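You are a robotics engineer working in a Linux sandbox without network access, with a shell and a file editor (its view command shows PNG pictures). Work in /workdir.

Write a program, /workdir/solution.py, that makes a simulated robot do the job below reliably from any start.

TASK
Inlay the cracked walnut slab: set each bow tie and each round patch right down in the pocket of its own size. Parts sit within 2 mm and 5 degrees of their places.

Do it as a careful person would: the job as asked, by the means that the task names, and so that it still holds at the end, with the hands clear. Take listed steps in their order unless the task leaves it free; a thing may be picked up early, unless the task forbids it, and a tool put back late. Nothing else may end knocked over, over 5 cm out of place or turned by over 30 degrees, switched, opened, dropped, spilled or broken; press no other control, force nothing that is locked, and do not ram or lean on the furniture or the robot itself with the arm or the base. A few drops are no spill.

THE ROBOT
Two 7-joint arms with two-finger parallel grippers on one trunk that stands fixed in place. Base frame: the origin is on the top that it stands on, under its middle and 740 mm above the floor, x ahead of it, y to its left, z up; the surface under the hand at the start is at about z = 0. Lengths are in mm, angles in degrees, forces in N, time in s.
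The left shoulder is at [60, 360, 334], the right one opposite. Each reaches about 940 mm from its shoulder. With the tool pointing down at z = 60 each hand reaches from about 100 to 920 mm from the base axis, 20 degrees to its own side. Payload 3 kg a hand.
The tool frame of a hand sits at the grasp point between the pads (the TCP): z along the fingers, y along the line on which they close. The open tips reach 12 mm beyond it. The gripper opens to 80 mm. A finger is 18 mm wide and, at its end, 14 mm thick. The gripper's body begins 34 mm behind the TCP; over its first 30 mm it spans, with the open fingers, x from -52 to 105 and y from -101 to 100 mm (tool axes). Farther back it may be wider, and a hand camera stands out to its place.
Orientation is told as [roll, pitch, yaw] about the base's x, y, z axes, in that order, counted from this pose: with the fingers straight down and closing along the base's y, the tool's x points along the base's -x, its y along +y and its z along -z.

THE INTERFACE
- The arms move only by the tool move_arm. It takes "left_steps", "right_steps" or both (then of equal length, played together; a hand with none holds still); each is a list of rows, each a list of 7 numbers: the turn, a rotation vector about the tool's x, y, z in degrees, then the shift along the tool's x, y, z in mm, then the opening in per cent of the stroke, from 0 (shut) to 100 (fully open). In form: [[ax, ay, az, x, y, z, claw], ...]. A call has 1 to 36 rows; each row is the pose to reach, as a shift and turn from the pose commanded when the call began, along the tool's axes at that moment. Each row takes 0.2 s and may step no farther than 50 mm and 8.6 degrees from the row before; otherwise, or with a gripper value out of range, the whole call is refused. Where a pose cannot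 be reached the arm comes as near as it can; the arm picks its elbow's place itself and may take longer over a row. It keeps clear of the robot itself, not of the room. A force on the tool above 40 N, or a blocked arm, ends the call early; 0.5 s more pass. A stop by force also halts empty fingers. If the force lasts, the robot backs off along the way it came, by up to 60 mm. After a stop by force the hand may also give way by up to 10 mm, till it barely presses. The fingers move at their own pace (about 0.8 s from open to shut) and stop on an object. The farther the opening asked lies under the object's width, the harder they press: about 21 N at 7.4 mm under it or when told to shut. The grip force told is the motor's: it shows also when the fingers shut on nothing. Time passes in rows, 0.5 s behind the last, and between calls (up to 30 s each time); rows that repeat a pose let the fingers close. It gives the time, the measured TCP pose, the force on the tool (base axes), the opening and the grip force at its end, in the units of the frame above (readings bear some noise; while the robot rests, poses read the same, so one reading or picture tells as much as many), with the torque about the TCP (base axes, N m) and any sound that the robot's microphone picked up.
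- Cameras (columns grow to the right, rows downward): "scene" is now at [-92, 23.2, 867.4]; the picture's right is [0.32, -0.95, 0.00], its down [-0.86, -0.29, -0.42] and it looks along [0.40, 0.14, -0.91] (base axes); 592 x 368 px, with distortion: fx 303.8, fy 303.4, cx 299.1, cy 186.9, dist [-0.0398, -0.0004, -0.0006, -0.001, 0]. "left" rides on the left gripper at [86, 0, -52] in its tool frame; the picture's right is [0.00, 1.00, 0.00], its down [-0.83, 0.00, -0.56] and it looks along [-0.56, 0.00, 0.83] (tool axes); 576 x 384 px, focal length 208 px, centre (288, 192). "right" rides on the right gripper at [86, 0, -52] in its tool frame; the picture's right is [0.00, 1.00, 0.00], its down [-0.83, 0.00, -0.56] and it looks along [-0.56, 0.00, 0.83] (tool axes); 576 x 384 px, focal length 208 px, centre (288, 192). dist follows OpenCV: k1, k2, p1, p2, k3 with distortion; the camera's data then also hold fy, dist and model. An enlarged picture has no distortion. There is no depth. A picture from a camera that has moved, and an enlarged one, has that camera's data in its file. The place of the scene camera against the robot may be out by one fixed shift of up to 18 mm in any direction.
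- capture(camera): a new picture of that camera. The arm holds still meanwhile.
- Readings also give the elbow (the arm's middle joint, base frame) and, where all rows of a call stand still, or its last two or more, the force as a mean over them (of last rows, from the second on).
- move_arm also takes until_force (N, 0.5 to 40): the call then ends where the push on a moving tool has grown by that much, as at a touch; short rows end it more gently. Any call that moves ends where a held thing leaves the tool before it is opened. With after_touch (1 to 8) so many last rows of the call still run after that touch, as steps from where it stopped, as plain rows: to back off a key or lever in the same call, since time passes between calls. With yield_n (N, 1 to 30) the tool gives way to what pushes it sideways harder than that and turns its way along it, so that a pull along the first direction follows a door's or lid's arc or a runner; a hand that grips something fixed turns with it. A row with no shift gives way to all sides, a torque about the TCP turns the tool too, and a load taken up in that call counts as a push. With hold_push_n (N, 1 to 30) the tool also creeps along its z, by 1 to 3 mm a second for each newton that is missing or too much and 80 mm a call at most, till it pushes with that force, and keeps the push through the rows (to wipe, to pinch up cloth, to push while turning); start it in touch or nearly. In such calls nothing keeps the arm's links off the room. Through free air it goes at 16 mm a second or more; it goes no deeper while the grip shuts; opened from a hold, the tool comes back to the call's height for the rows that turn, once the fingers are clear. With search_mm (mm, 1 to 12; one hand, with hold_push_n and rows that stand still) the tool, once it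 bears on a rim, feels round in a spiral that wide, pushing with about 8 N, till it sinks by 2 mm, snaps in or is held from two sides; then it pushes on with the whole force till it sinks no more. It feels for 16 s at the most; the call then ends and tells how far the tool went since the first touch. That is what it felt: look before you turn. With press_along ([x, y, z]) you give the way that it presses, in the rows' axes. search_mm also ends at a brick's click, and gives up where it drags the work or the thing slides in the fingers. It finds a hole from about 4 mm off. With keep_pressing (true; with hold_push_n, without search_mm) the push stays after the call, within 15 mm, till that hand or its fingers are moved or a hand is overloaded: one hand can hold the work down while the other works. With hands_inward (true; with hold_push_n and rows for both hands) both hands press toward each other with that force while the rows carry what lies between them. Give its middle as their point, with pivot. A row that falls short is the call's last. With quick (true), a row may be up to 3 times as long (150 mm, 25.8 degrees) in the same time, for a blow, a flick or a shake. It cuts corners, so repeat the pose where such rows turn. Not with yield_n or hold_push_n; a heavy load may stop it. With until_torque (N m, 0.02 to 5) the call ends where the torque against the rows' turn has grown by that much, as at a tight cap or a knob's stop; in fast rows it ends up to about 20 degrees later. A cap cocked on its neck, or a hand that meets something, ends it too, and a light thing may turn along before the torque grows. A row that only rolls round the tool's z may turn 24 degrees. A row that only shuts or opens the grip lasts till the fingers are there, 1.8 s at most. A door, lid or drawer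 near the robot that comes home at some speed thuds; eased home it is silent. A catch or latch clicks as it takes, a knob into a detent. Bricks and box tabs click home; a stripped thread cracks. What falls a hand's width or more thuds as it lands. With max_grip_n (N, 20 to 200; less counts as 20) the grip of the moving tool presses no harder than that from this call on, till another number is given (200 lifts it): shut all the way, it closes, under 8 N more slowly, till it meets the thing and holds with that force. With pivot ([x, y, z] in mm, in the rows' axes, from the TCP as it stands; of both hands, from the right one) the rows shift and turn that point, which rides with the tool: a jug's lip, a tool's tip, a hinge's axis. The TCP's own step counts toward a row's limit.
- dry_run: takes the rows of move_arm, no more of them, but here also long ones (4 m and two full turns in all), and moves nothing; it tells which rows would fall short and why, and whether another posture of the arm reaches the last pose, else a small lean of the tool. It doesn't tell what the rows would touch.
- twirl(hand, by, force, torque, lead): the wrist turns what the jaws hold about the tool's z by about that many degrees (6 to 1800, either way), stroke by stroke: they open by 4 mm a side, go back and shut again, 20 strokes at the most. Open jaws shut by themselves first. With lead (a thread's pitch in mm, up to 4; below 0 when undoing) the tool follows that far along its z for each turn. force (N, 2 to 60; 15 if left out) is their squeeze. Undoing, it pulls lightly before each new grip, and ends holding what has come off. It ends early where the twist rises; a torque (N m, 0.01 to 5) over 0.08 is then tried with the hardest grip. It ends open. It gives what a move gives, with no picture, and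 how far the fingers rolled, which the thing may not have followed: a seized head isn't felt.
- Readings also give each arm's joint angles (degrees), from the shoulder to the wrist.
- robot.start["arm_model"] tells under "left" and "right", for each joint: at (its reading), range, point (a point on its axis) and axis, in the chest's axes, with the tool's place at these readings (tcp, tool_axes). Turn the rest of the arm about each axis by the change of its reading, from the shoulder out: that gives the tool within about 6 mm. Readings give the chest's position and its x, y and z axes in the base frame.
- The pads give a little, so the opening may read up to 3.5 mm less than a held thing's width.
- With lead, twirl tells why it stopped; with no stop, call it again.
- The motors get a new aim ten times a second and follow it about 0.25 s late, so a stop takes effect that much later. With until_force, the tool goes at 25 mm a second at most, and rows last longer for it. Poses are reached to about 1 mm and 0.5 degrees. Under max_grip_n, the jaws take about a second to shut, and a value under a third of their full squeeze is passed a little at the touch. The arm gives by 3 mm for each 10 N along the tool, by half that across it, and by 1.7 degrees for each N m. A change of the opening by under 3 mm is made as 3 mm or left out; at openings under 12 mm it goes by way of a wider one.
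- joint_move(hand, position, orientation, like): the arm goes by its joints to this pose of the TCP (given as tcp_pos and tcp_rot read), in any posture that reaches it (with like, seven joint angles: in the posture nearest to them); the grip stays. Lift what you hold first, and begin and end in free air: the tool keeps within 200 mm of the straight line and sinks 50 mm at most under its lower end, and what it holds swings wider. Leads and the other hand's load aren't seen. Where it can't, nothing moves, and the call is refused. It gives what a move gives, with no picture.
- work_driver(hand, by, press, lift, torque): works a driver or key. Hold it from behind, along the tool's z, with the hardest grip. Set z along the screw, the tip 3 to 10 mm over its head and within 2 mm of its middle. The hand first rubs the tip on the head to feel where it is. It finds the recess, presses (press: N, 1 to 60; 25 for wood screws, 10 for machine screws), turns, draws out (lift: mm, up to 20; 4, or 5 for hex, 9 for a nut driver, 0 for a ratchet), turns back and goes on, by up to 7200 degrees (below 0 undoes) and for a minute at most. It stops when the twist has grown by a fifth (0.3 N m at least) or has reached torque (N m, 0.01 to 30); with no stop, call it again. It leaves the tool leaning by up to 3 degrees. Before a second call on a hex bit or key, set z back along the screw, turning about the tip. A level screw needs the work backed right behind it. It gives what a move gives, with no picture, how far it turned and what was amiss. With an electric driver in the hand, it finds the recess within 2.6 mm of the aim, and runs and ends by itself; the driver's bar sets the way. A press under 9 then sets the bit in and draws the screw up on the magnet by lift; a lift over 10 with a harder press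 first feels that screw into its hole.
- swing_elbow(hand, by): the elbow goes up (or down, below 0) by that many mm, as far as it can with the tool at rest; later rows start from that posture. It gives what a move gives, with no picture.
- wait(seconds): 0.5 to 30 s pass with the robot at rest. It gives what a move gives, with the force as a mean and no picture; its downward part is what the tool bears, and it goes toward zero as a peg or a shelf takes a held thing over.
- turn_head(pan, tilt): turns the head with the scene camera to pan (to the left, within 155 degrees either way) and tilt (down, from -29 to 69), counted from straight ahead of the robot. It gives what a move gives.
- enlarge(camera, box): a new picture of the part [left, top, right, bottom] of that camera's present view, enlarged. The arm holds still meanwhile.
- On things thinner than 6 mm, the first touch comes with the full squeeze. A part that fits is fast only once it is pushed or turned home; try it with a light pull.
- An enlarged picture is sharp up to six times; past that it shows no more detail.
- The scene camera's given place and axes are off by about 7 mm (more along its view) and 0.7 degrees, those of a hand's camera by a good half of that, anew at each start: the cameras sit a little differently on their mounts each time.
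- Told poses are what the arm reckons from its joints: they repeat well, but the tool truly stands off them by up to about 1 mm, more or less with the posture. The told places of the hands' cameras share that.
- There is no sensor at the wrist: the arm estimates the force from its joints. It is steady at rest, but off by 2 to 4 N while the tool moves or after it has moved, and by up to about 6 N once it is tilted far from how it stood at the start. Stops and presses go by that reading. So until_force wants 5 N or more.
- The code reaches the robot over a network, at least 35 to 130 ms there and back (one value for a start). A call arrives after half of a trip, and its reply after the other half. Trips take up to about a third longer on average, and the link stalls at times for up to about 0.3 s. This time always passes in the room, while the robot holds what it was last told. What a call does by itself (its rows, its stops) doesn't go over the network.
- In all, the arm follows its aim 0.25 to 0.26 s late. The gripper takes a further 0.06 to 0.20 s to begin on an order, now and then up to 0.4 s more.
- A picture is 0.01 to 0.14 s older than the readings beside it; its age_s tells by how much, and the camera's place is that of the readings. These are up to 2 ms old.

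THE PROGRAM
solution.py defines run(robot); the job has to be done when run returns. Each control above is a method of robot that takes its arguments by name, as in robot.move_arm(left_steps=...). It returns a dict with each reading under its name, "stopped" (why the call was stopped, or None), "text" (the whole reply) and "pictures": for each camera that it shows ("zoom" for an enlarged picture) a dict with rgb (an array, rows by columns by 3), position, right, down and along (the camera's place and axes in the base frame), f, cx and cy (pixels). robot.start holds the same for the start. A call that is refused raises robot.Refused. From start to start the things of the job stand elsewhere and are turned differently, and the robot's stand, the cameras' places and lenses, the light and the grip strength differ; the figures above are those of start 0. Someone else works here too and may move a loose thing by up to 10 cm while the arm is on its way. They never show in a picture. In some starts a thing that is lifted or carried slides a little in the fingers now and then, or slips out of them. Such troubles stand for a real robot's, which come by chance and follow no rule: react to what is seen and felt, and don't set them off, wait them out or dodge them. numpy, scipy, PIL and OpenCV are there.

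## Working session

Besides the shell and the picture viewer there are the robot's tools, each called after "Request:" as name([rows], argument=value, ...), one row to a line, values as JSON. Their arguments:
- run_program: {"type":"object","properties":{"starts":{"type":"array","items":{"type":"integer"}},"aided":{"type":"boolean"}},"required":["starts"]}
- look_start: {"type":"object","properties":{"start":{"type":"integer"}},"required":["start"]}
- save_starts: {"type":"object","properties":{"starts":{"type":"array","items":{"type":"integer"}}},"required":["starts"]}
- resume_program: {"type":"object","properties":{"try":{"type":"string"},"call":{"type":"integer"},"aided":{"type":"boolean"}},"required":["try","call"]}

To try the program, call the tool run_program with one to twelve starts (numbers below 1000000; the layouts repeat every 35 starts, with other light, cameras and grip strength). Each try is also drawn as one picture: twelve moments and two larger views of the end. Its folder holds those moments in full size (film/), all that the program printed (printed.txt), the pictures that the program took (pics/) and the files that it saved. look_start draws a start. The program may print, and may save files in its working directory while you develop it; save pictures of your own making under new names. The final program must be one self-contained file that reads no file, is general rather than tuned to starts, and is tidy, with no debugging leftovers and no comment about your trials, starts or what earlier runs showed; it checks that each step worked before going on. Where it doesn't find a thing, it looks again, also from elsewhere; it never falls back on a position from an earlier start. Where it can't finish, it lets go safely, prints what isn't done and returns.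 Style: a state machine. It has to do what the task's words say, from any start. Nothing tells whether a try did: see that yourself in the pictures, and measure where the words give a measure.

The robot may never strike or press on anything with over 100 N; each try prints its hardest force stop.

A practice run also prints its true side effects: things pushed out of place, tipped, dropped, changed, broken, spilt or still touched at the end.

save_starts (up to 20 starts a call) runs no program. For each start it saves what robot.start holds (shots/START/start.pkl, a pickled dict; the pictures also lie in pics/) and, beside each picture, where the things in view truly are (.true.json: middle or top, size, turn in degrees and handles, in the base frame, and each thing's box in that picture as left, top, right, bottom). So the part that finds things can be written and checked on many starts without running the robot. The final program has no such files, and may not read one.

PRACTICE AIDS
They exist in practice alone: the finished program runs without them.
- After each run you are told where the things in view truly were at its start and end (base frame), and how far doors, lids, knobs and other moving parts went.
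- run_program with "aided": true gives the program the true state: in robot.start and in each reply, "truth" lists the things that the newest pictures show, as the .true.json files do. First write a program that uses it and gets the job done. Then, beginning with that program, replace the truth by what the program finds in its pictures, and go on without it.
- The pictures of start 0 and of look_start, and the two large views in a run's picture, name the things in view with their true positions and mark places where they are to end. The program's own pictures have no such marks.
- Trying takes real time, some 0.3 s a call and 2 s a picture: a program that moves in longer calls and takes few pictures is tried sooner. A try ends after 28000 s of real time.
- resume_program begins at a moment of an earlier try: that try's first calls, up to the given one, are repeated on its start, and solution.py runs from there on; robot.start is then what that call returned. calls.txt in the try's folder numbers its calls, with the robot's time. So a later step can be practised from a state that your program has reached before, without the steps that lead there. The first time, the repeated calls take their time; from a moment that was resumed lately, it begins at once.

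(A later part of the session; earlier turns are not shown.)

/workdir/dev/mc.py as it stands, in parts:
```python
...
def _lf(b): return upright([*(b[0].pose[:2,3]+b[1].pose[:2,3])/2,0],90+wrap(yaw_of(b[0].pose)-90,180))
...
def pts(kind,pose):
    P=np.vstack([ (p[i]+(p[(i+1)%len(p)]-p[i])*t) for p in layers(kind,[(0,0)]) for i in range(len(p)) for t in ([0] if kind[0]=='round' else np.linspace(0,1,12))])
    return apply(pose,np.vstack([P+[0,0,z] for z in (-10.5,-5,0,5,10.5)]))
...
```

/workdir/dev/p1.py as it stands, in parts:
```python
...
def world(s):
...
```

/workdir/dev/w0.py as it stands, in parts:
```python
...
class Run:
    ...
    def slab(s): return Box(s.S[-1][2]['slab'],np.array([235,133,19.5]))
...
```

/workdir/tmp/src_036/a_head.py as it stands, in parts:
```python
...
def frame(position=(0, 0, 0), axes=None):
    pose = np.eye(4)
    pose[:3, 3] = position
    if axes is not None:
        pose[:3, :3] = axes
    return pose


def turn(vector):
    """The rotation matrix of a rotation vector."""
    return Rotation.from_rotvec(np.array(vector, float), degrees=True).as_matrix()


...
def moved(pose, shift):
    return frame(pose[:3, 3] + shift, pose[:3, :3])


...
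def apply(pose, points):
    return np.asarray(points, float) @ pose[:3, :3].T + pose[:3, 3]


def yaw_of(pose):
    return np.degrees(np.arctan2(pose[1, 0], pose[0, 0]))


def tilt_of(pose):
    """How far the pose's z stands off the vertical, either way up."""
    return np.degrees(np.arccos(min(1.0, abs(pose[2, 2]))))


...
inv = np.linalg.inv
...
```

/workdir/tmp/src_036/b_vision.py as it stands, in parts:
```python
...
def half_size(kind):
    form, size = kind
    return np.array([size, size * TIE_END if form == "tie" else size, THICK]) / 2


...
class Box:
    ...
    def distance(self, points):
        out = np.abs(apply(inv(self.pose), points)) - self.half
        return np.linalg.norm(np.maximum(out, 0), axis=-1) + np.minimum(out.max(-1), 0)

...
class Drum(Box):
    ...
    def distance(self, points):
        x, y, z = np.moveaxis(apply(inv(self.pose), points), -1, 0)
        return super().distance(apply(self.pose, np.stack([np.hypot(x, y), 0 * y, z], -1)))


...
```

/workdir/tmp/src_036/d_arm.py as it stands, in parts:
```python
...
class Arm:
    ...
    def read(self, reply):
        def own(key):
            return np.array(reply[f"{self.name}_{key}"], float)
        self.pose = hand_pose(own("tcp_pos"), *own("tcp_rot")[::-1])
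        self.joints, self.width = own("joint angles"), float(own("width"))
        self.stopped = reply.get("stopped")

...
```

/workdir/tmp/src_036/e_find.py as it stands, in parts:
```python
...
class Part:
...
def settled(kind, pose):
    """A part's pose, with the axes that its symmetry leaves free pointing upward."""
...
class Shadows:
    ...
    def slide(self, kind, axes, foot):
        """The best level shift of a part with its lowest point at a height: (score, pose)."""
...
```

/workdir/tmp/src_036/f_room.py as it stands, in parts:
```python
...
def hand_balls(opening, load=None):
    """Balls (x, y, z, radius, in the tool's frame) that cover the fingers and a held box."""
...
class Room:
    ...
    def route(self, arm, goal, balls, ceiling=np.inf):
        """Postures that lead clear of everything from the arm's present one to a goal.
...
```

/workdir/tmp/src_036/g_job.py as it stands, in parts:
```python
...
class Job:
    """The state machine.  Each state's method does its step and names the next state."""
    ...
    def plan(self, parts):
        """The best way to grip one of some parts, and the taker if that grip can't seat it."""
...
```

```bash
cd /workdir && sed -n 1,330p src/f_room.py
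```

```text
# ------------------------------------------------------------------ the room, and ways through it

TALL = 300.0       # nothing on the benches stands higher
LOW = 120.0        # at this height a held part just clears the slab and what is in it
BERTH = 8.0        # kept free round the arm and a carried part
TIP = 12.0         # from the TCP to the fingertips
STAND_OFF = 42.0   # from a grasp to where the hand looks at the part


def back(pose, distance):
    return pose @ frame([0, 0, -distance])


def facing(target, distance, yaw, pitch):
    """The tool's pose in which its camera looks at a target from a distance."""
    tool = hand_pose([0, 0, 0], yaw, pitch)
    camera = tool @ CAMERA
    return moved(tool, np.array(target) - distance * camera[:3, 2] - camera[:3, 3])


def ball_gap(points, balls):
    """How far each point lies outside some balls (x, y, z, radius)."""
    return (np.linalg.norm(points[..., None, :] - balls[:, :3], axis=-1) - balls[:, 3]).min(-1)


def hand_balls(opening, load=None):
    """Balls (x, y, z, radius, in the tool's frame) that cover the fingers and a held box."""
    w = opening / 2
    finger = [[x, w + y, TIP, 0] for x in (-9, 0, 9) for y in (0, 14)]
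    finger += [[0, w + 7, 4, 8], [0, w + 9, -8, 10], [0, w + 19, -23, 14]]
    balls = np.vstack([finger, np.array(finger) * [1, -1, 1, 1]])
    if load is None:
        return balls
    points = np.vstack([corners(load.half * [share, 1, 1]) for share in (1, 0.33)])
    return np.vstack([balls, np.c_[apply(load.pose, points), np.zeros(len(points))]])


def touching(place, tool):
    """The tool's pose, shifted so that its shut fingertips bear on a place from above."""
    tips = apply(tool, hand_balls(0)[:, :3])
    return moved(tool, place - tips[tips[:, 2] < tips[:, 2].min() + 2].mean(0))


def skin_of(kind):
    """Points all over a part's sides."""
    ring = np.vstack([np.linspace(p, np.roll(p, 1, 0), 25 if len(p) == 4 else 1).reshape(-1, 2)
                      for p in rim(kind, 0)])
    return np.array([[x, y, z] for x, y in ring for z in np.linspace(-THICK / 2, THICK / 2, 15)])


def waist(kind):
    """How far the fingers stand apart on the middle of a part."""
    form, size = kind
    return size if form == "round" else TIE_WAIST * size + 4


@dataclass(eq=False)
class Hold:
    """A way to grip a part."""
    cost: float
    tool: np.ndarray  # in the part's frame
    width: float      # of the part between the fingers
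    up: tuple = (0, 0, 1)  # the part's direction that is to point up when it is set down

    def clears_bench(self, kind):
        """Whether the hand keeps off the bench when it sets the part down."""
        balls = np.vstack([GRIPPER, hand_balls(self.width + 12)])
        lowest = (apply(self.tool, balls[:, :3]) @ self.up - balls[:, 3]).min()
        return lowest + half_size(kind) @ np.abs(self.up) > 4.5


def hold(cost, width, aside, lift, yaw, pitch=0, roll=0):
    """A hold aside of a part's middle, with the lowest fingertip so far over the part's foot."""
    tool = hand_pose(turn([0, 0, yaw]) @ [aside, 0, 0], yaw, pitch, roll)
    lowest = apply(tool, hand_balls(width + 12)[:, :3])[:, 2].min()
    return Hold(cost, moved(tool, [0, 0, lift - lowest - THICK / 2]), width)


@lru_cache(None)
def seating_holds(kind, pitch=0):
    """The holds in which a part can be seated."""
    return [hold(6 * abs(pitch), waist(kind), 0, POCKET_DEPTH + (0.5 if pitch else 1.5), yaw, pitch)
            for yaw in range(0, 360, 30 if kind[0] == "round" else 180)]


@lru_cache(None)
def fetching_holds(kind):
    """Leaning and off-centre holds too, good for fetching a part out of a tight place."""
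    form, size = kind
    if form == "round":  # (cost, width, where the pads bear, yaw)
        grips = [(0, size, 0, yaw) for yaw in range(0, 360, 30)]
    else:
        end = TIE_END * size
        grips = [(0, waist(kind), 0, yaw) for yaw in (0, 180)]
        grips += [(30 + 10 * abs(way), size, way * (end / 2 - 4), yaw)
                  for way, yaw in product((0, -1, 1), (90, 270)) if size <= STROKE - 8]
        grips += [(60, end, way * size / 2, yaw) for way, yaw in product((-1, 1), (0, 180))]
    pitches, rolls = (0, -8, 8, -15, 15, -22, 22, -30, 30, -45, 45, -55, 55), (0, -7, 7, -13, 13)
    holds = []
    for (cost, width, spot, yaw), pitch, roll, lift in product(grips, pitches, rolls, (5, 10, 14)):
        cost += abs(pitch) + 6 * abs(roll) + 6 * lift
        centred, axes = hold(cost, width, spot, lift, yaw, pitch, roll), turn([0, 0, yaw])
        edges = np.array([[spot, s * width / 2, THICK / 2 - 3] for s in (-1, 1)]) @ axes.T
        for aside in (0,) if width == waist(kind) and form == "tie" else (0, -5, 5):
            tool = moved(centred.tool, aside * axes[:, 0])
            on_pad = (edges - tool[:3, 3]) @ tool[:3, :3]
            if np.abs(on_pad[:, 0]).max() < 7 and on_pad[:, 2].max() < TIP - 1:
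                holds.append(Hold(cost + 5 * abs(aside), tool, width))
    return sorted((h for h in holds if h.clears_bench(kind)), key=lambda h: h.cost)


def turning_holds(part):
    """Holds that lean between a tipped part's upper side and the side that is to be up next.

    Where the hand can't make the whole quarter turn, the part falls the rest of the way.
    The dearest holds turn nothing; they only get the part to where there is room.
    """
    (form, size), half = part.kind, half_size(part.kind)
    now = np.abs(part.pose[2, :2]).argmax()
    if now == 1 and size > STROKE - 8:  # too long to span, so it is stood on its end first
        ways = list(product([0], (22, 35, 45), [90]))
    else:
        ways = list(product([2], (22, 35, 45), (90, 78, 66)))
    ways += product({0, 1, 2} - {now}, (0, 22, 45), [0])
    holds = []
    for (then, lean, sweep), sign, side in product(ways, (-1, 1), (-1, 1)):
        up, goal = np.eye(3)[now], sign * np.eye(3)[then]
        axis = np.cross(up, goal)
        y, z = side * axis, -turn(lean * axis) @ up
        rise = half[now] - 3 if form == "tie" and (sweep or now == 0) else 3
        spot = up * max(rise, 20 - half[now]) + goal * (half[then] - 6) * (sweep > 0)
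        holds.append(Hold(lean + 3 * (90 - sweep), frame(spot, np.c_[np.cross(y, z), y, z]),
                          2 * half @ np.abs(y), tuple(turn(sweep * axis) @ up)))
    return [h for h in holds if h.width <= STROKE - 8 and h.clears_bench(part.kind)]


def all_holds(part):
    """Every hold in which a part can be fetched and set down again, cheapest first."""
    turning = turning_holds(part) if tilt_of(part.pose) > 30 else []
    return sorted(fetching_holds(part.kind) + turning, key=lambda h: h.cost)


def pinching_holds(part):
    """Holds from above at any yaw, on whatever comes between the pads: for a wedged part."""
    skin = skin_of(part.kind)
    height, up = skin @ part.pose[2, :3], np.eye(3)[part.pose[2, :3].argmax()]
    holds = []
    for yaw, pitch, aside, depth in product(range(0, 360, 15), (0, -12, 12, -25, 25, -40, 40),
                                            (0, -4, 4, -8, 8), (6, 11, 17)):
        tips = part.pose[:3, 3] + turn([0, 0, yaw]) @ [aside, 0, height.max() - depth]
        tool = inv(part.pose) @ back(hand_pose(tips, yaw, pitch), TIP)
        x, y, z = apply(inv(tool), skin).T
        outer, inner = (y[(np.abs(x) < 9 - edge) & (z < TIP - edge)] for edge in (0, 1.5))
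        if len(inner) > 10 and 12 < np.ptp(outer) < min(np.ptp(inner) + 0.8, STROKE - 8):
            middle = frame([0, (outer.min() + outer.max()) / 2, 0])
            cost = abs(pitch) + 6 * abs(aside) + 4 * abs(depth - 12) + np.ptp(outer)
            holds.append(Hold(cost, tool @ middle, np.ptp(outer), tuple(up)))
    return sorted((h for h in holds if h.clears_bench(part.kind)), key=lambda h: h.cost)


def is_tipped(part):
    return tilt_of(part.pose) > 50


def squared(in_hand, kind):
    """A part's pose in the tool's frame once the shutting fingers have lined it up."""
    faces = np.eye(3) if kind[0] == "tie" else np.array([[1, 1, 0], [0, 0, 1]])
    across = in_hand[:3, :3] @ unit(max(faces * in_hand[1, :3], key=np.linalg.norm))
    if across[1] < 0.94:  # so far askew, it stays on its edges
        return in_hand
    axes = turn(np.degrees(np.cross(across, [0, 1, 0]))) @ in_hand[:3, :3]
    return frame(in_hand[:3, 3] * [1, 0, 1], axes)


def cheapest(ways):
    return min(filter(None, ways), key=lambda way: way.cost, default=None)


@dataclass(eq=False)
class Reach:
    """How an arm gets to a working pose: in a straight line from a posture near it."""
    arm: Arm
    pose: np.ndarray
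    start: np.ndarray
    posture: np.ndarray
    cost: float
    onward: list = ()  # poses to be passed after the working one
    hold: Hold = None
    opening: float = STROKE
    part: Part = None


class Room:
    """What stands on the bench, and where the arms can go."""

    def __init__(self, arms):
        self.arms = arms
        self.bases = [arm.chain.base for arm in arms]
        self.slab = None
        self.leaflet = None
        self.pockets = []
        self.parts = []   # the loose ones
        self.strays = []
        self.failed = []  # Reaches that didn't work
        self.barred = []  # (arm, posture) that the robot wouldn't go to

    def other(self, arm):
        return next(a for a in self.arms if a is not arm)

    def large_things(self):
        """The slab, the leaflet, and all that hasn't been looked at, as boxes."""
        def block(x0, x1, y0, y1, top):
            low, high = np.array([x0, y0, -500.0]), np.array([x1, y1, top])
            return Box(frame((low + high) / 2), (high - low) / 2)
        if self.slab is None:
            return [block(-2000, 2000, -2000, 2000, TALL)]
        x, y = self.slab.pose[:2, 3]
        far, side = x + WORK_AREA[0], WORK_AREA[1]
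        return [self.slab, block(-2000, 2000, -2000, 2000, 0), block(far, 2000, -2000, 2000, 2000),
                block(0, 2000, y + side, 2000, TALL), block(0, 2000, -2000, y - side, TALL),
                *(self.leaflet or [block(x + SLAB_SIZE[1] / 2, 2000, -2000, 2000, TALL)])]

    def on_slab(self, place):
        return bool(self.slab.distance([*place[:2], SLAB_TOP / 2]) < 0)

    def seated(self):
        return [Part(p.kind, p.seat) for p in self.pockets if p.filled]

    def small_things(self, but=None):
        return ([p.box for p in self.seated() + self.parts if p is not but]
                + [Box(frame(stray.place), np.full(3, 35)) for stray in self.strays])

    def round_about(self, part):
        """All else that stands on the bench."""
        return [b for b in self.bases + self.large_things() + self.small_things(part)
                if b.pose[2, 3] + b.half[2] > 1]

    def robot_balls(self, arm, as_it_stands=False):
        """Balls round the head's post and the other arm, parked or as it stands."""
        other = self.other(arm)
        centres = other.chain.place(other.joints if as_it_stands else other.parked)[0][0]
        return np.vstack([POST, np.c_[centres, other.chain.radius + 15 * (other.chain.link > 1)]])

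    def arm_gap(self, arm, postures, as_it_stands=False):
        """How much room the links have in each posture; below 0 is too little."""
        chain = arm.chain
        centres = chain.place(postures)[0]
        gaps = [chain.own_gap(centres, self.robot_balls(arm, as_it_stands))]
        hand = chain.link == 7
        for boxes, links, berth in ((self.bases, chain.link >= 5, 0),
                                    (self.large_things(), chain.link >= 3, BERTH - 4 * hand),
                                    (self.small_things(), hand, 3)):
            reach = (chain.radius + berth)[links]
            gaps += [(b.distance(centres[:, links]) - reach).min(1) for b in boxes]
        gaps += [3 * (np.abs(np.atleast_2d(postures) - posture).max(1) - 7)
                 for whose, posture in self.barred if whose is arm]
        return np.min(gaps, 0)

    def hand_gap(self, arm, tools, balls, but=None):
        """How far the fingers and their load stay from all else, at each pose of the tool."""
        tools = np.reshape(tools, (-1, 4, 4))
        centres = rotate(tools[:, None, :3, :3], balls[:, :3]) + tools[:, None, :3, 3]
        own = np.c_[arm.chain.centre, arm.chain.radius][arm.chain.link == 0]
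        boxes = self.bases + self.large_things() + self.small_things(but)
        gaps = [box.distance(centres) for box in boxes]
        gaps.append(ball_gap(centres, np.vstack([own, self.robot_balls(arm)])))
        return (np.min(gaps, 0) - balls[:, 3]).min(1)

    def posture(self, arm, poses, near=None):
        """The easiest clear posture at the first pose that leads on through the others.

        With near, the one most like that posture.  Gives the posture and its cost.
        """
        chain, cost = [], 0
        for pose in poses:
            q = arm.chain.postures(pose)
            if not len(q):
                return None, np.inf
            if chain:
                change = np.abs(chain[-1][:, None] - q).max(-1)
                q = q[change.argmin(1)]
                cost = np.where(change.min(1) < 20, cost, np.inf)
            chain.append(q)
            cost = np.maximum(cost, arm.chain.effort(q))
        rank = cost if near is None else 0.1 * cost + np.abs(chain[0] - near).sum(1)
        order = np.argsort(rank)[:np.isfinite(rank).sum()]
        for batch in filter(len, (order[:20], order[20:])):
            gap = np.min([self.arm_gap(arm, q[batch]) for q in chain], 0)
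            if (gap > 0).any():
                tight = np.where(gap > 0, 3 * np.maximum(15 - gap, 0), np.inf)
                best = np.argmin(rank[batch] + tight)
                return chain[0][batch[best]], cost[batch[best]] + tight[best]
        return None, np.inf

    def reach(self, arm, pose, start, extra, onward=(), **grip):
        """The Reach from a start pose to a working pose, or None."""
        alike = sum(way.arm is arm and apart(way.pose, pose) < 12
                    and np.linalg.norm(turn_of(way.pose[:3, :3].T @ pose[:3, :3])) < 12
                    for way in self.failed)
        q, cost = self.posture(arm, [start, between(start, pose, 0.5), pose, *onward])
        if q is None or alike > 2:
            return None
        return Reach(arm, pose, start, q, cost + extra + 80 * alike, onward, **grip)

    def stopovers(self, arm, ends):
        """Postures near two others, between them and all round the arm, to make a route of.

        None has the upper arm upright, where the first and third joints can trade places.
        """
        tools, found = arm.chain.place(ends)[1], []
        shifts = [[0, 0, z] for z in (30, 80, 180, 330)]
        shifts += [turn([0, 0, bearing]) @ [120, 0, 50] for bearing in range(0, 360, 60)]
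        for (q, tool), shift in product(zip(ends, tools), shifts):
            found.append(self.posture(arm, [moved(tool, shift)], near=q)[0])
        for share in (0.25, 0.5, 0.75):
            q = ends[0] + share * (ends[1] - ends[0])
            for tool in (between(*tools, share), arm.chain.place(q)[1][0]):
                found.append(self.posture(arm, [moved(tool, (LOW - tool[2, 3]) * UP)], near=q)[0])
        for bearing in arm.side * np.arange(-60, 91, 30):
            for radius, z in ((440, LOW), (400, 400), (560, LOW)):
                place = arm.chain.shoulder * [1, 1, 0] + turn([0, 0, bearing]) @ [radius, 0, z]
                found.append(self.posture(arm, [hand_pose(place, bearing)])[0])
        return np.reshape([q for q in found if q is not None and abs(q[1]) > 4], (-1, 7))

    def route(self, arm, goal, balls, ceiling=np.inf):
        """Postures that lead clear of everything from the arm's present one to a goal.

        The tool stays under a ceiling as far as it can.
        """
        def slack(q):
```

```bash
cd /workdir && cat dev/w1.py dev/mont.py dev/x5.py dev/embed.py; python3 dev/mont.py runs/036_start96 "[75,76,77,78,79,91]"
```

```text
"""offline: the Job as it stood at a line of a run's log"""
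exec(open('/workdir/dev/w0.py').read())
import re
np.set_printoptions(suppress=True,precision=1,linewidth=200)
def job_at(d,line):
    L=open(f'/workdir/runs/{d}/log.txt').read().split('\n'); k=sum(l.startswith('== ') for l in L[:line-1]); S=pickle.load(open(f'/workdir/runs/{d}/state.pkl','rb')); st=S[k-1][2]
    class R: start=pickle.load(open(f'/workdir/shots/0/start.pkl','rb'))
    j=Job(R); r=j.room
    for a in j.arms: a.joints=a.parked
    r.slab=Box(st['slab'],np.array([235,133,19.5]))
    lf=st['leaflet']; r.leaflet=leaflet_boxes(moved(lf,[0,0,-26.5]) if lf[2,3]<30 else lf@frame([0,0,-lf[2,3]]))
    r.pockets=[Pocket(*p) for p in st['pockets']]; r.parts=[Part(*p) for p in st['parts']]; j.in_hand=st['in_hand']
    m=next(m for l in L[:line-1][::-1] for m in [re.match(r'#\d+ t\S+ (?:joint|move_) (\w) .*?(\[[^][]*\]) (\[[^][]*\]) F .* w (\S+) q (\[.*?\])',l)] if m)
    a=j.arm=j.arms[m[1]=='r']; a.joints=np.array(eval(m[5]),float); a.width=float(m[4]); a.pose=hand_pose(eval(m[2]),*eval(m[3])[::-1])
    q=a.chain.postures(a.pose,0)
    if len(q): a.joints=q[np.abs(q-a.joints).max(1).argmin()]
    kind=eval(L[line-1].split(' ',2)[2]); j.pocket=next((p for p in r.pockets if p.kind==kind and not p.filled),None)
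    if j.in_hand is not None: j.part=Part(kind,a.pose@j.in_hand)
    return j,L
import pickle,cv2,numpy as np,sys
def mont(ims,out='/workdir/tmp/a.png',n=3,rgb=True):
    ims=[cv2.resize(i,(576,384)) if i.shape[:2]!=(384,576) else i for i in ims]
    n=min(n,len(ims))
    while len(ims)%n: ims.append(ims[0]*0)
    M=np.vstack([np.hstack(ims[i:i+n]) for i in range(0,len(ims),n)])
    cv2.imwrite(out,M[:,:,::-1] if rgb else M)
if __name__=='__main__':
    P=pickle.load(open(sys.argv[1]+'/pics.pkl','rb'))
    idx=eval(sys.argv[2]) if len(sys.argv)>2 else range(len(P))
    print([(i,P[i]['tag'],round(P[i]['f'])) for i in idx])
    mont([P[i]['rgb'] for i in idx])

def run(robot):
    robot=_Rob(robot); j=restore(robot); state=State.CARRY; pk=j.pocket; n=0
    j.in_hand=min(_SAVED,key=lambda s:abs(s[0]-robot.start['time_s']))[1]['in_hand']; j.taker=None
    j.way=Reach(j.arm,j.arm.pose,j.arm.pose,j.arm.joints,0,hold=Hold(0,inv(j.in_hand),waist(pk.kind)))
    try:
        while state is not State.FINISH and not pk.filled and n<40: state=getattr(j,state.name.lower())(); n+=1
        j.finish()
    finally: _pk.dump(_PICS,open('pics.pkl','wb')); _pk.dump(_STATE,open('state.pkl','wb'))
"""embed.py RUN CALL [RUN CALL ...] -> tmp/states.py with the Job state at these calls"""
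import sys,pickle,base64,re
out=[]
for d,c in zip(sys.argv[1::2],sys.argv[2::2]):
    L=open(f'/workdir/runs/{d}/log.txt').read().split('\n'); n=next(n for n,l in enumerate(L) if l.startswith(f'#{c} '))
    k=sum(l.startswith('== ') for l in L[:n]); S=pickle.load(open(f'/workdir/runs/{d}/state.pkl','rb'))
    out.append((float(re.search(r' t(\S+) ',L[n])[1]),S[k-1][2])); print(d,c,S[k-1][0],out[-1][0])
open('/workdir/tmp/states.py','w').write(f'\nimport base64 as _b\n_SAVED=_pk.loads(_b.b64decode({base64.b64encode(pickle.dumps(out))!r}))\n')
[(75, '#454', 358), (76, '#457', 705), (77, '#461', 707), (78, '#463', 582), (79, '#472', 651), (91, '#528', 357)]
```

View /workdir/tmp/a.png

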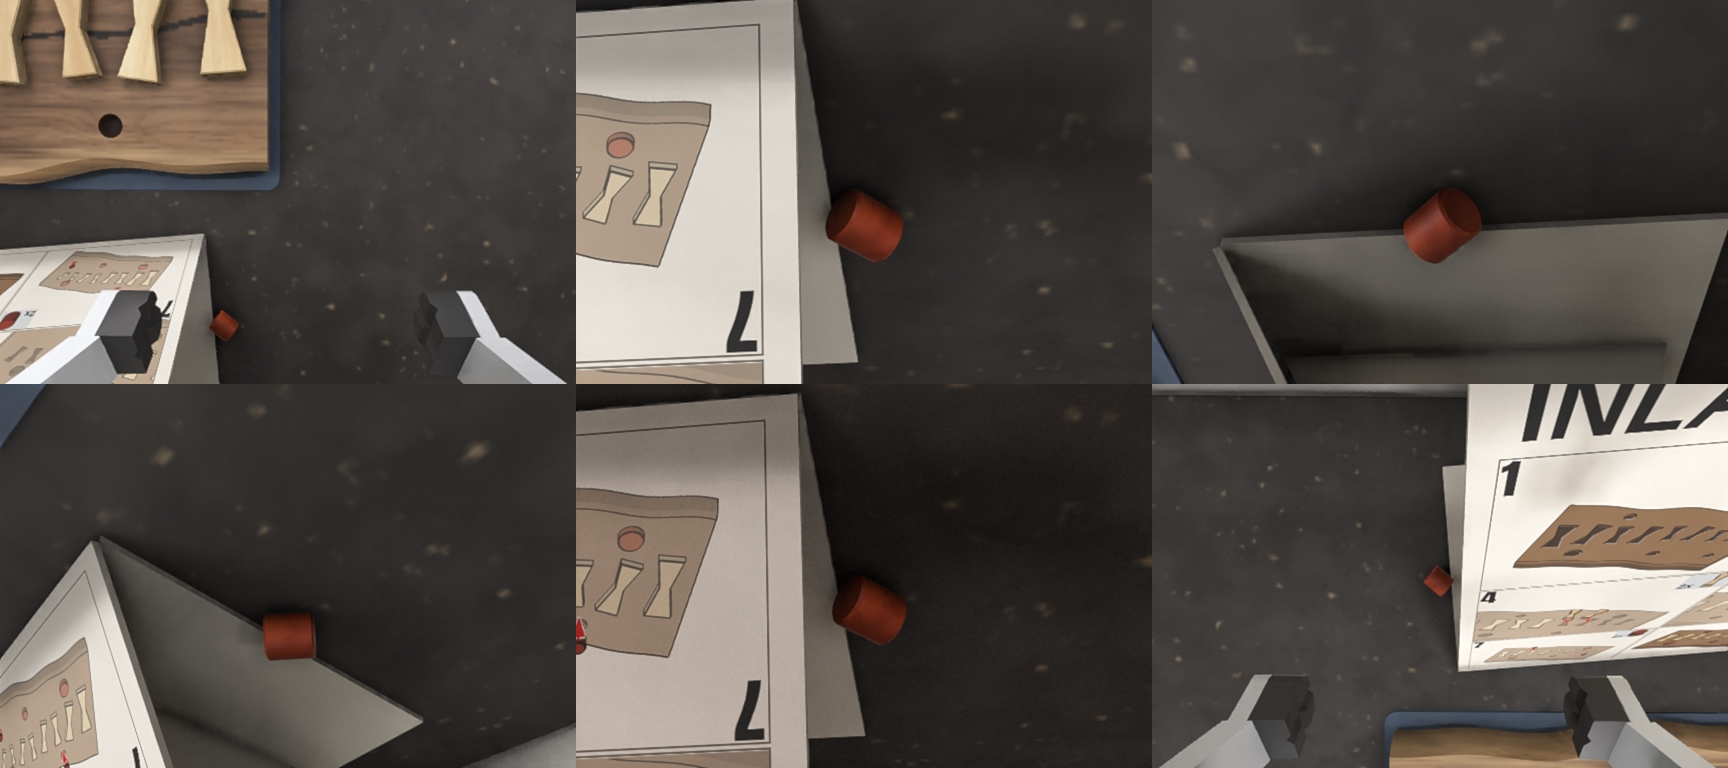

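```bash
cd /workdir && cat dev/mc.py dev/w0.py dev/x2.py dev/x4.py; grep -n "def leaflet_boxes" -A22 src/*.py; grep -n "def find_any_pose" -B40 -A62 src/e_find.py; grep -n "^GRIPPER" -B3 -A8 src/c_kin.py
```

```text
exec(open('/workdir/dev/p1.py').read().split("if __name__")[0])
exec(open('/workdir/src/g_job.py').read())
def _lf(b): return upright([*(b[0].pose[:2,3]+b[1].pose[:2,3])/2,0],90+wrap(yaw_of(b[0].pose)-90,180))
from multiprocessing import Pool
def pts(kind,pose):
    P=np.vstack([ (p[i]+(p[(i+1)%len(p)]-p[i])*t) for p in layers(kind,[(0,0)]) for i in range(len(p)) for t in ([0] if kind[0]=='round' else np.linspace(0,1,12))])
    return apply(pose,np.vstack([P+[0,0,z] for z in (-10.5,-5,0,5,10.5)]))
def case(seed):
    rng=np.random.default_rng(seed); s=int(rng.integers(35)); room,_=world(s); room.parts=[]
    class R: start=pickle.load(open(f'/workdir/shots/{s}/start.pkl','rb'))
    J=Job(R); J.room=room; J.arms=room.arms; J.arm=room.arms[0]
    for a in room.arms: a.joints=a.parked
    k=int(rng.integers(2,13)); 
    for p in room.pockets[:k]: p.filled=True
    J.pocket=room.pockets[k]; kind=J.pocket.kind; half=half_size(kind)
    side=rng.random()<0.5; where=rng.choice(['slab','slab','edge','top']); where=os.environ.get('W',where)
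    c=room.slab.pose[:2,3]
    for _ in range(20000):
        ax=turn([0,0,rng.uniform(0,360)])@(turn([90,0,0]) if side else np.eye(3)); h=half[1] if side else half[2]
        if where=='edge':
            xy=c+rng.uniform(-1,1,2)*[190,290]; pose=frame([*xy,h],ax); P=pts(kind,pose)
            d=min(b.distance(P).min() for b in [room.slab]+room.bases); 
            if 0<d<8 and min(b.distance(P).min() for b in room.leaflet)>-3 and (inv(_lf(room.leaflet))@[*xy,0,1])[1]>96 and xy[0]>100: break
        elif where=='slab':
            xy=c+rng.uniform(-1,1,2)*[110,225]; pose=frame([*xy,39+h],ax); P=pts(kind,pose)
            if 0<min(p.box.distance(P).min() for p in room.seated())<3: break
        else:
            q=room.seated()[rng.integers(k)]; tilt=rng.choice([0,1]) if kind[0]=='tie' else 0
            pose=frame([*(q.pose[:2,3]+rng.uniform(-8,8,2)),50+h],ax)
            if tilt:
                side=False; ax=turn([0,0,rng.uniform(0,360)])@turn([0,rng.uniform(10,25),0]); pose=frame([*(q.pose[:2,3]+rng.uniform(-40,40,2)),0],ax)
                pose[2,3]=39-pts(kind,pose)[:,2].min(); P=pts(kind,pose)
                if not 0<min(p.box.distance(P).min() for p in room.seated())<1.5: continue
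            break
    else: return None
    part=Part(kind,settled(kind,pose),True); room.parts=[part]; t=time.time()
    way,taker=J.plan([part]); ok='none'
    if not way and where=='edge': way=room.slide(part)
    if way:
        ok='ok' if way.hold else 'drag'
        if room.route(way.arm,way.posture,hand_balls(80)) is None: ok='noroute'
    return seed,where,'side' if side else 'flat',kind,ok,round(way.cost) if way else 0,(pose[:2,3]-c).round().tolist(),round(yaw_of(pose)),c.tolist(),way and not way.hold and (way.arm.name,(way.onward[-1]-way.pose)[:2,3].round().tolist(),round(yaw_of(way.pose)),round(tilt_of(way.pose)),way.posture.round().tolist()),round(time.time()-t,1)
if __name__=='__main__':
    with Pool(2) as p: O=[o for o in p.map(case,eval(sys.argv[1]),1) if o]
    from collections import Counter
    C=Counter((o[1],o[2],o[3][0],o[4]) for o in O)
    for k in sorted({k[:3] for k in C}): print(k,{r:C[k+(r,)] for r in('ok','drag','none','noroute') if C[k+(r,)]})
    for o in O:
        if o[4]!='ok': print(*o)
    print('max time',max(o[-1] for o in O))
import pickle,glob,sys,time
for f in sorted(glob.glob('/workdir/src/[a-g]_*.py')): exec(compile(open(f).read(),f,'exec'))
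sys.path.insert(0,'/workdir/dev')
from mont import mont
class Run:
    def __init__(s,d):
        s.P=pickle.load(open(f'/workdir/runs/{d}/pics.pkl','rb')); s.S=pickle.load(open(f'/workdir/runs/{d}/state.pkl','rb'))
    def state(s,i,after=False):
        if after: return next(st for n,k,st in s.S if k>i)
        return [st for n,k,st in s.S if k<=i][-1]
    def tool(s,i):
        p=s.P[i]; h=p['cam']; return hand_pose(p['read'][h+'_tcp_pos'],*p['read'][h+'_tcp_rot'][::-1])
    def view(s,i):
        p=s.P[i]; h=p['cam']; st=s.state(i); last=s.S[-1][2]
        bl=hand_boxes(s.tool(i),p['read'][h+'_width'])+[Box(q.pose,half_size(q.kind)+2) for q in s.seated(i)]+(leaflet_boxes(moved(last['leaflet'],[0,0,-26.5])) if last['leaflet'] is not None else [])
        return View(p,last['mount'][h],last['cast'][h],bl)
    def seated(s,i): return [Part(k,Pocket(k,T).seat) for k,T,f in s.state(i)['pockets'] if f]
    def parts(s,i): return [Part(k,T) for k,T in s.state(i)['parts']]
    def slab(s): return Box(s.S[-1][2]['slab'],np.array([235,133,19.5]))
def overlay(v,kind,pose,z=2,col=(0,255,0),im=None,shape=None):
    if im is None: im=cv2.resize(v.rgb.astype(np.uint8),None,fx=z,fy=z,interpolation=cv2.INTER_CUBIC)
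    pts,_=silhouette(v,shape or part_shape(kind),pose)
    for p,ok in zip(v.project(apply(pose,pts)),v.sees(apply(pose,pts))):
        cv2.circle(im,tuple(np.int32(np.round(((p+.5)*z-.5)*16))),20,col if ok else (255,0,255),-1,cv2.LINE_AA,4)
    return im
def save(ims,n=2,out='/workdir/tmp/a.png'):
    while len(ims)%n: ims.append(ims[0]*0)
    cv2.imwrite(out,np.vstack([np.hstack(ims[i:i+n]) for i in range(0,len(ims),n)])[:,:,::-1])

def restore(robot):
    t=robot.start['time_s']
    st=min(_SAVED,key=lambda s:abs(s[0]-t))[1]
    robot.start['pictures']={h:robot.capture(camera=h)['pictures'][h] for h in SIDE}
    j=Job(robot); R=j.room
    for a in j.arms: a.mount,a.cast=st['mount'][a.name],st['cast'][a.name]
    R.slab=Box(st['slab'],np.array([235,133,19.5])); R.leaflet=leaflet_boxes(moved(st['leaflet'],[0,0,-26.5]))
    R.pockets=[Pocket(*p) for p in st['pockets']]; R.parts=[Part(*p) for p in st['parts']]
    j.arm=min(j.arms,key=lambda a:a.pose[2,3]); j.arm.opening=0; j.surveys=1
    j.pocket=[p for p in R.pockets if not p.filled][0]; j.part=Part(j.pocket.kind,j.arm.pose)
    return j
def run(robot):
    robot=_Rob(robot); j=restore(robot); state=State.RECOVER
    try:
        while state is not State.FINISH: state=getattr(j,state.name.lower())()
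        j.finish()
    finally: _pk.dump(_PICS,open('pics.pkl','wb')); _pk.dump(_STATE,open('state.pkl','wb'))

def run(robot):
    robot=_Rob(robot); j=restore(robot); state=State.RECOVER; j.rounds=1; pk=j.pocket; n=0
    try:
        while state is not State.FINISH and not pk.filled and n<40: state=getattr(j,state.name.lower())(); n+=1
        j.finish()
    finally: _pk.dump(_PICS,open('pics.pkl','wb')); _pk.dump(_STATE,open('state.pkl','wb'))
src/e_find.py:35:def leaflet_boxes(pose):
src/e_find.py-36-    """The two leaning sheets of a folded leaflet standing at a pose, with room to spare."""
src/e_find.py-37-    length, depth, height = LEAFLET_SIZE
src/e_find.py-38-    lean = np.degrees(np.arctan2(depth / 2, height))
src/e_find.py-39-    half = np.array([length / 2 + 10, 4, np.hypot(depth / 2, height) / 2 + 6])
src/e_find.py-40-    return [Box(pose @ frame([0, s * depth / 4, height / 2], turn([s * lean, 0, 0])), half)
src/e_find.py-41-            for s in (-1, 1)]
src/e_find.py-42-
src/e_find.py-43-
src/e_find.py-44-def top_view(views, mask_of, points):
src/e_find.py-45-    """A mask over a grid of points, as all the views that show a point agree on it."""
src/e_find.py-46-    plan = np.full(points.shape[:2], np.inf)
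src/e_find.py-47-    for view in views:
src/e_find.py-48-        shown = np.where(visible(view, points), view.sample(mask_of(view), points), np.inf)
src/e_find.py-49-        plan = np.minimum(plan, shown)
src/e_find.py-50-    return np.where(np.isfinite(plan), plan, 0)
src/e_find.py-51-
src/e_find.py-52-
src/e_find.py-53-def find_slab(views):
src/e_find.py-54-    """The box of the slab, or None."""
src/e_find.py-55-    low = np.array([50, -650])
src/e_find.py-56-    plan = np.uint8(top_view(views, View.walnut, grid(low, [700, 650], SLAB_TOP)) > 0.5)
src/e_find.py-57-    plan = cv2.morphologyEx(plan, cv2.MORPH_CLOSE, np.ones((9, 9)))
249-        score = sum(cv2.matchTemplate(*pair, cv2.TM_CCORR) for pair in zip(self.worth, outlines))
250-        row, column = np.unravel_index(score.argmax(), score.shape)
251-        return score.max(), moved(pose, [2 * column - 40, 2 * row - 40, 0])
252-
253-    def misfit(self, kind, pose):
254-        """The share by which a part's outlines and the wood in and close round them differ."""
255-        outlines = self.cast(kind, pose)
256-        near = np.array([cv2.dilate(outline, np.ones((11, 11))) for outline in outlines])
257-        both = np.count_nonzero(outlines & self.wood)
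258-        either = np.count_nonzero(outlines & self.shown | near & self.wood)
259-        points = apply(pose, np.vstack(coarse_shape(kind)))
260-        sunk = -min(points[:, 2].min(), self.solid.distance(points).min(), 0)
261-        return 1 - both / (either + 100) + 0.01 * sunk
262-
263-    def polish(self, kind, pose, level=False):
264-        """The pose near a given one that fits best; with level, without a change of tilt."""
265-        def changed(x):
266-            return frame(pose[:3, 3] + x[:3], turn(x[3:]) @ pose[:3, :3])
267-        sizes = [2, 2, 0, 0, 0, 5] if level else [3, 3, 3, 10, 10, 10]
268-        options = {"initial_simplex": np.vstack([np.zeros(6), np.diag(sizes)]),
269-                   "xatol": 0.3, "fatol": 0.002}
270-        return changed(minimize(lambda x: self.misfit(kind, changed(x)), np.zeros(6),
271-                                method="Nelder-Mead", options=options).x)
272-
273-    def best(self, kind):
274-        """The part of a kind that fits best, however it lies: (misfit, part)."""
275-        turns = product(range(0, 180, 15), (0, -15, 15, -35, 35, -60, 60, 90),
276-                        (0, 90, 30, -30) if kind[0] == "tie" else (0,))
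277-        turns = Rotation.from_euler("ZYX", list(turns), degrees=True).as_matrix()
278-        feet = self.floor + np.array([-6, 0, 9] if self.floor else [0])
279-        tries = [self.slide(kind, axes, foot) for axes, foot in product(turns, feet)]
280-        poses = [self.polish(kind, pose) for _, pose in sorted(tries, key=lambda t: -t[0])[:8]]
281-        free = self.polish(kind, min(poses, key=lambda pose: self.misfit(kind, pose)))
282-        found = [(self.misfit(kind, free) + 0.025, Part(kind, settled(kind, free), examined=True))]
283-        for part in (lying(kind, pose, self.floor) for pose in poses):
284-            part.pose = self.polish(kind, part.pose, level=True)
285-            found.append((self.misfit(kind, part.pose), part))
286-        return min(found, key=lambda f: f[0])
287-
288-
289:def find_any_pose(views, kinds, place, slab, known):
290-    """The part near a place, however it lies, whose outline best matches several views; or None."""
291-    outside = slab.distance([*place[:2], SLAB_TOP / 2])
292-    floors = [0.0] * int(outside > -19) + [SLAB_TOP] * int(outside < 25)
293-    shadows = [Shadows(views, kinds[0][0], place, floor, slab, known) for floor in floors]
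294-    misfit, part = min((s.best(kind) for s, kind in product(shadows, kinds)), key=lambda f: f[0])
295-    around = apply(part.pose, corners(part.box.half + 4))
296-    in_view = sum(view.sees(around).mean() > 0.6 for view in views)
297-    return part if misfit < 0.28 and in_view > 1 else None
298-
299-
28-
29-POST = np.array([[0, 0, 15, 50], [0, 0, 60, 42], [35, 0, 95, 32], [-25, 0, 95, 32],
30-                 [-80, 0, 100, 35]] + [[17 - 0.226 * z, 0, z, 32] for z in range(130, 900, 40)])
31:GRIPPER = np.array([[0, y, z, 26] for y in (-78, -39, 0, 39, 78) for z in (-59, -95)]
32-                   + [[90, 0, -60, 22], [55, 0, -80, 14], [-38, 0, -60, 20]], float)
33-
34-
35-class Chain:
36-    """One arm's kinematics, and balls that cover its links."""
37-
38-    def __init__(self, model, chest, side):
39-        self.at = np.array(model["at"])
```

```bash
cd /workdir && cat > dev/mc2.py <<'EOF'
"""parts at rest near the leaflet, a base or the post: can they be fetched, at once or after slides?"""
exec(open('/workdir/dev/mc.py').read().split("def case")[0])
def case(seed):
    rng=np.random.default_rng(seed); s=int(rng.integers(35)); room,_=world(s); room.parts=[]
    class R: start=pickle.load(open(f'/workdir/shots/{s}/start.pkl','rb'))
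    J=Job(R); J.room=room; J.arms=room.arms; J.arm=room.arms[0]
    for a in room.arms: a.joints=a.parked
    k=int(rng.integers(2,13))
    for p in room.pockets[:k]: p.filled=True
    J.pocket=room.pockets[k]; kind=J.pocket.kind; half=half_size(kind)
    side=rng.random()<(0.7 if kind[0]=='round' else 0.3); where=os.environ.get('W','end')
    L=_lf(room.leaflet); foot=Box(L,np.array([210,96.5,500]))
    for _ in range(50000):
        ax=turn([0,0,rng.uniform(0,360)])@(turn([90,0,0]) if side else np.eye(3)); h=half[1] if side else half[2]
        if where in('end','front'):
            loc=rng.uniform(-1,1,2)*[300,170]; xy=apply(L,[*loc,0])[:2]
            if (where=='end')!=(abs(loc[0])>215) or loc[1]<-60 or xy[0]>room.slab.pose[0,3]+340: continue
            pose=frame([*xy,h],ax); P=pts(kind,pose)
            if 0<foot.distance(P).min()<rng.choice([2,40]) and room.slab.distance(P).min()>0: break
        else:
            xy=rng.uniform([0,-560],[300,560]); pose=frame([*xy,h],ax); P=pts(kind,pose)
            d=min([b.distance(P).min() for b in room.bases]+[np.linalg.norm(P[:,:2],axis=1).min()-50])
            if 0<d<rng.choice([2,30]) and room.slab.distance(P).min()>0 and xy[0]>40: break
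    else: return None
    part=Part(kind,settled(kind,pose),True); room.parts=[part]; t=time.time(); hist=[]; ok='none'
    for n in range(4):
        way,taker=J.plan([part])
        if way: ok='ok' if not n else 'drag'; break
        way=room.slide(part)
        if not way: break
        sh=(way.onward[-1]-way.pose)[:3,3]; hist.append((way.arm.name[0],sh[:2].round().tolist(),round(tilt_of(way.pose))))
        if kind[0]=='round' and side:
            a=part.pose[:3,2]; r=sh-a*(sh@a)
            if np.linalg.norm(r)>20: ok='rolls'; break
            sh=sh-r/2
        part.pose=moved(part.pose,sh)
    if way and room.route(way.arm,way.posture,hand_balls(80)) is None: ok='noroute'
    return seed,where,'side' if side else 'flat',kind,ok,round(way.cost) if way else 0,apply(inv(L),pose[:3,3])[:2].round().tolist() if where!='base' else pose[:2,3].round().tolist(),round(yaw_of(pose)),'gap',round(float(L[0,3]-96-room.slab.pose[0,3]-133)),hist,round(time.time()-t,1)
if __name__=='__main__':
    with Pool(2) as p: O=[o for o in p.map(case,eval(sys.argv[1]),1) if o]
    from collections import Counter
    C=Counter((o[1],o[2],o[3][0],o[4]) for o in O)
    for k in sorted({k[:3] for k in C}): print(k,{r:C[k+(r,)] for r in('ok','drag','rolls','none','noroute') if C[k+(r,)]})
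    for o in O:
        if o[4]!='ok' and (o[4]!='drag' or os.environ.get('V')): print(*o)
    print('max time',max(o[-1] for o in O))
EOF
nproc; time W=end python3 dev/mc2.py "range(60)"
```

```text
2
('end', 'flat', 'round') {'ok': 6, 'drag': 1, 'none': 3}
('end', 'flat', 'tie') {'ok': 19, 'none': 3}
('end', 'side', 'round') {'ok': 16, 'none': 4, 'noroute': 1}
('end', 'side', 'tie') {'ok': 5, 'none': 2}
3 end side ('tie', 72) none 0 [-237.0, -20.0] -150 gap 71 [] 2.7
4 end side ('round', 20) none 0 [231.0, -40.0] -13 gap 54 [] 4.4
7 end flat ('round', 35) none 0 [228.0, 3.0] 96 gap 60 [] 4.2
8 end flat ('tie', 60) none 0 [-229.0, -42.0] -4 gap 54 [] 3.3
11 end flat ('tie', 72) none 0 [-231.0, 19.0] 14 gap 70 [] 2.8
13 end flat ('round', 20) none 0 [-221.0, 5.0] -109 gap 65 [] 4.1
17 end side ('round', 20) noroute 302 [-262.0, 42.0] 115 gap 54 [] 1.9
20 end flat ('tie', 60) none 0 [-247.0, -11.0] 119 gap 65 [] 3.1
23 end side ('round', 30) none 0 [-232.0, 52.0] 46 gap 38 [] 3.3
37 end side ('round', 30) none 0 [-233.0, -47.0] -102 gap 33 [] 3.5
41 end flat ('round', 20) none 0 [-223.0, 52.0] 25 gap 49 [] 4.7
44 end side ('tie', 72) none 150 [-248.0, 16.0] -56 gap 49 [('r', [0.0, 0.0], 21), ('r', [0.0, 0.0], 21), ('r', [0.0, 0.0], 21), ('r', [0.0, 0.0], 21)] 16.0
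52 end side ('round', 35) none 0 [238.0, -9.0] -19 gap 60 [] 3.5
max time 16.0
real	1m22.921s
user	2m38.898s
sys	0m3.967s
```

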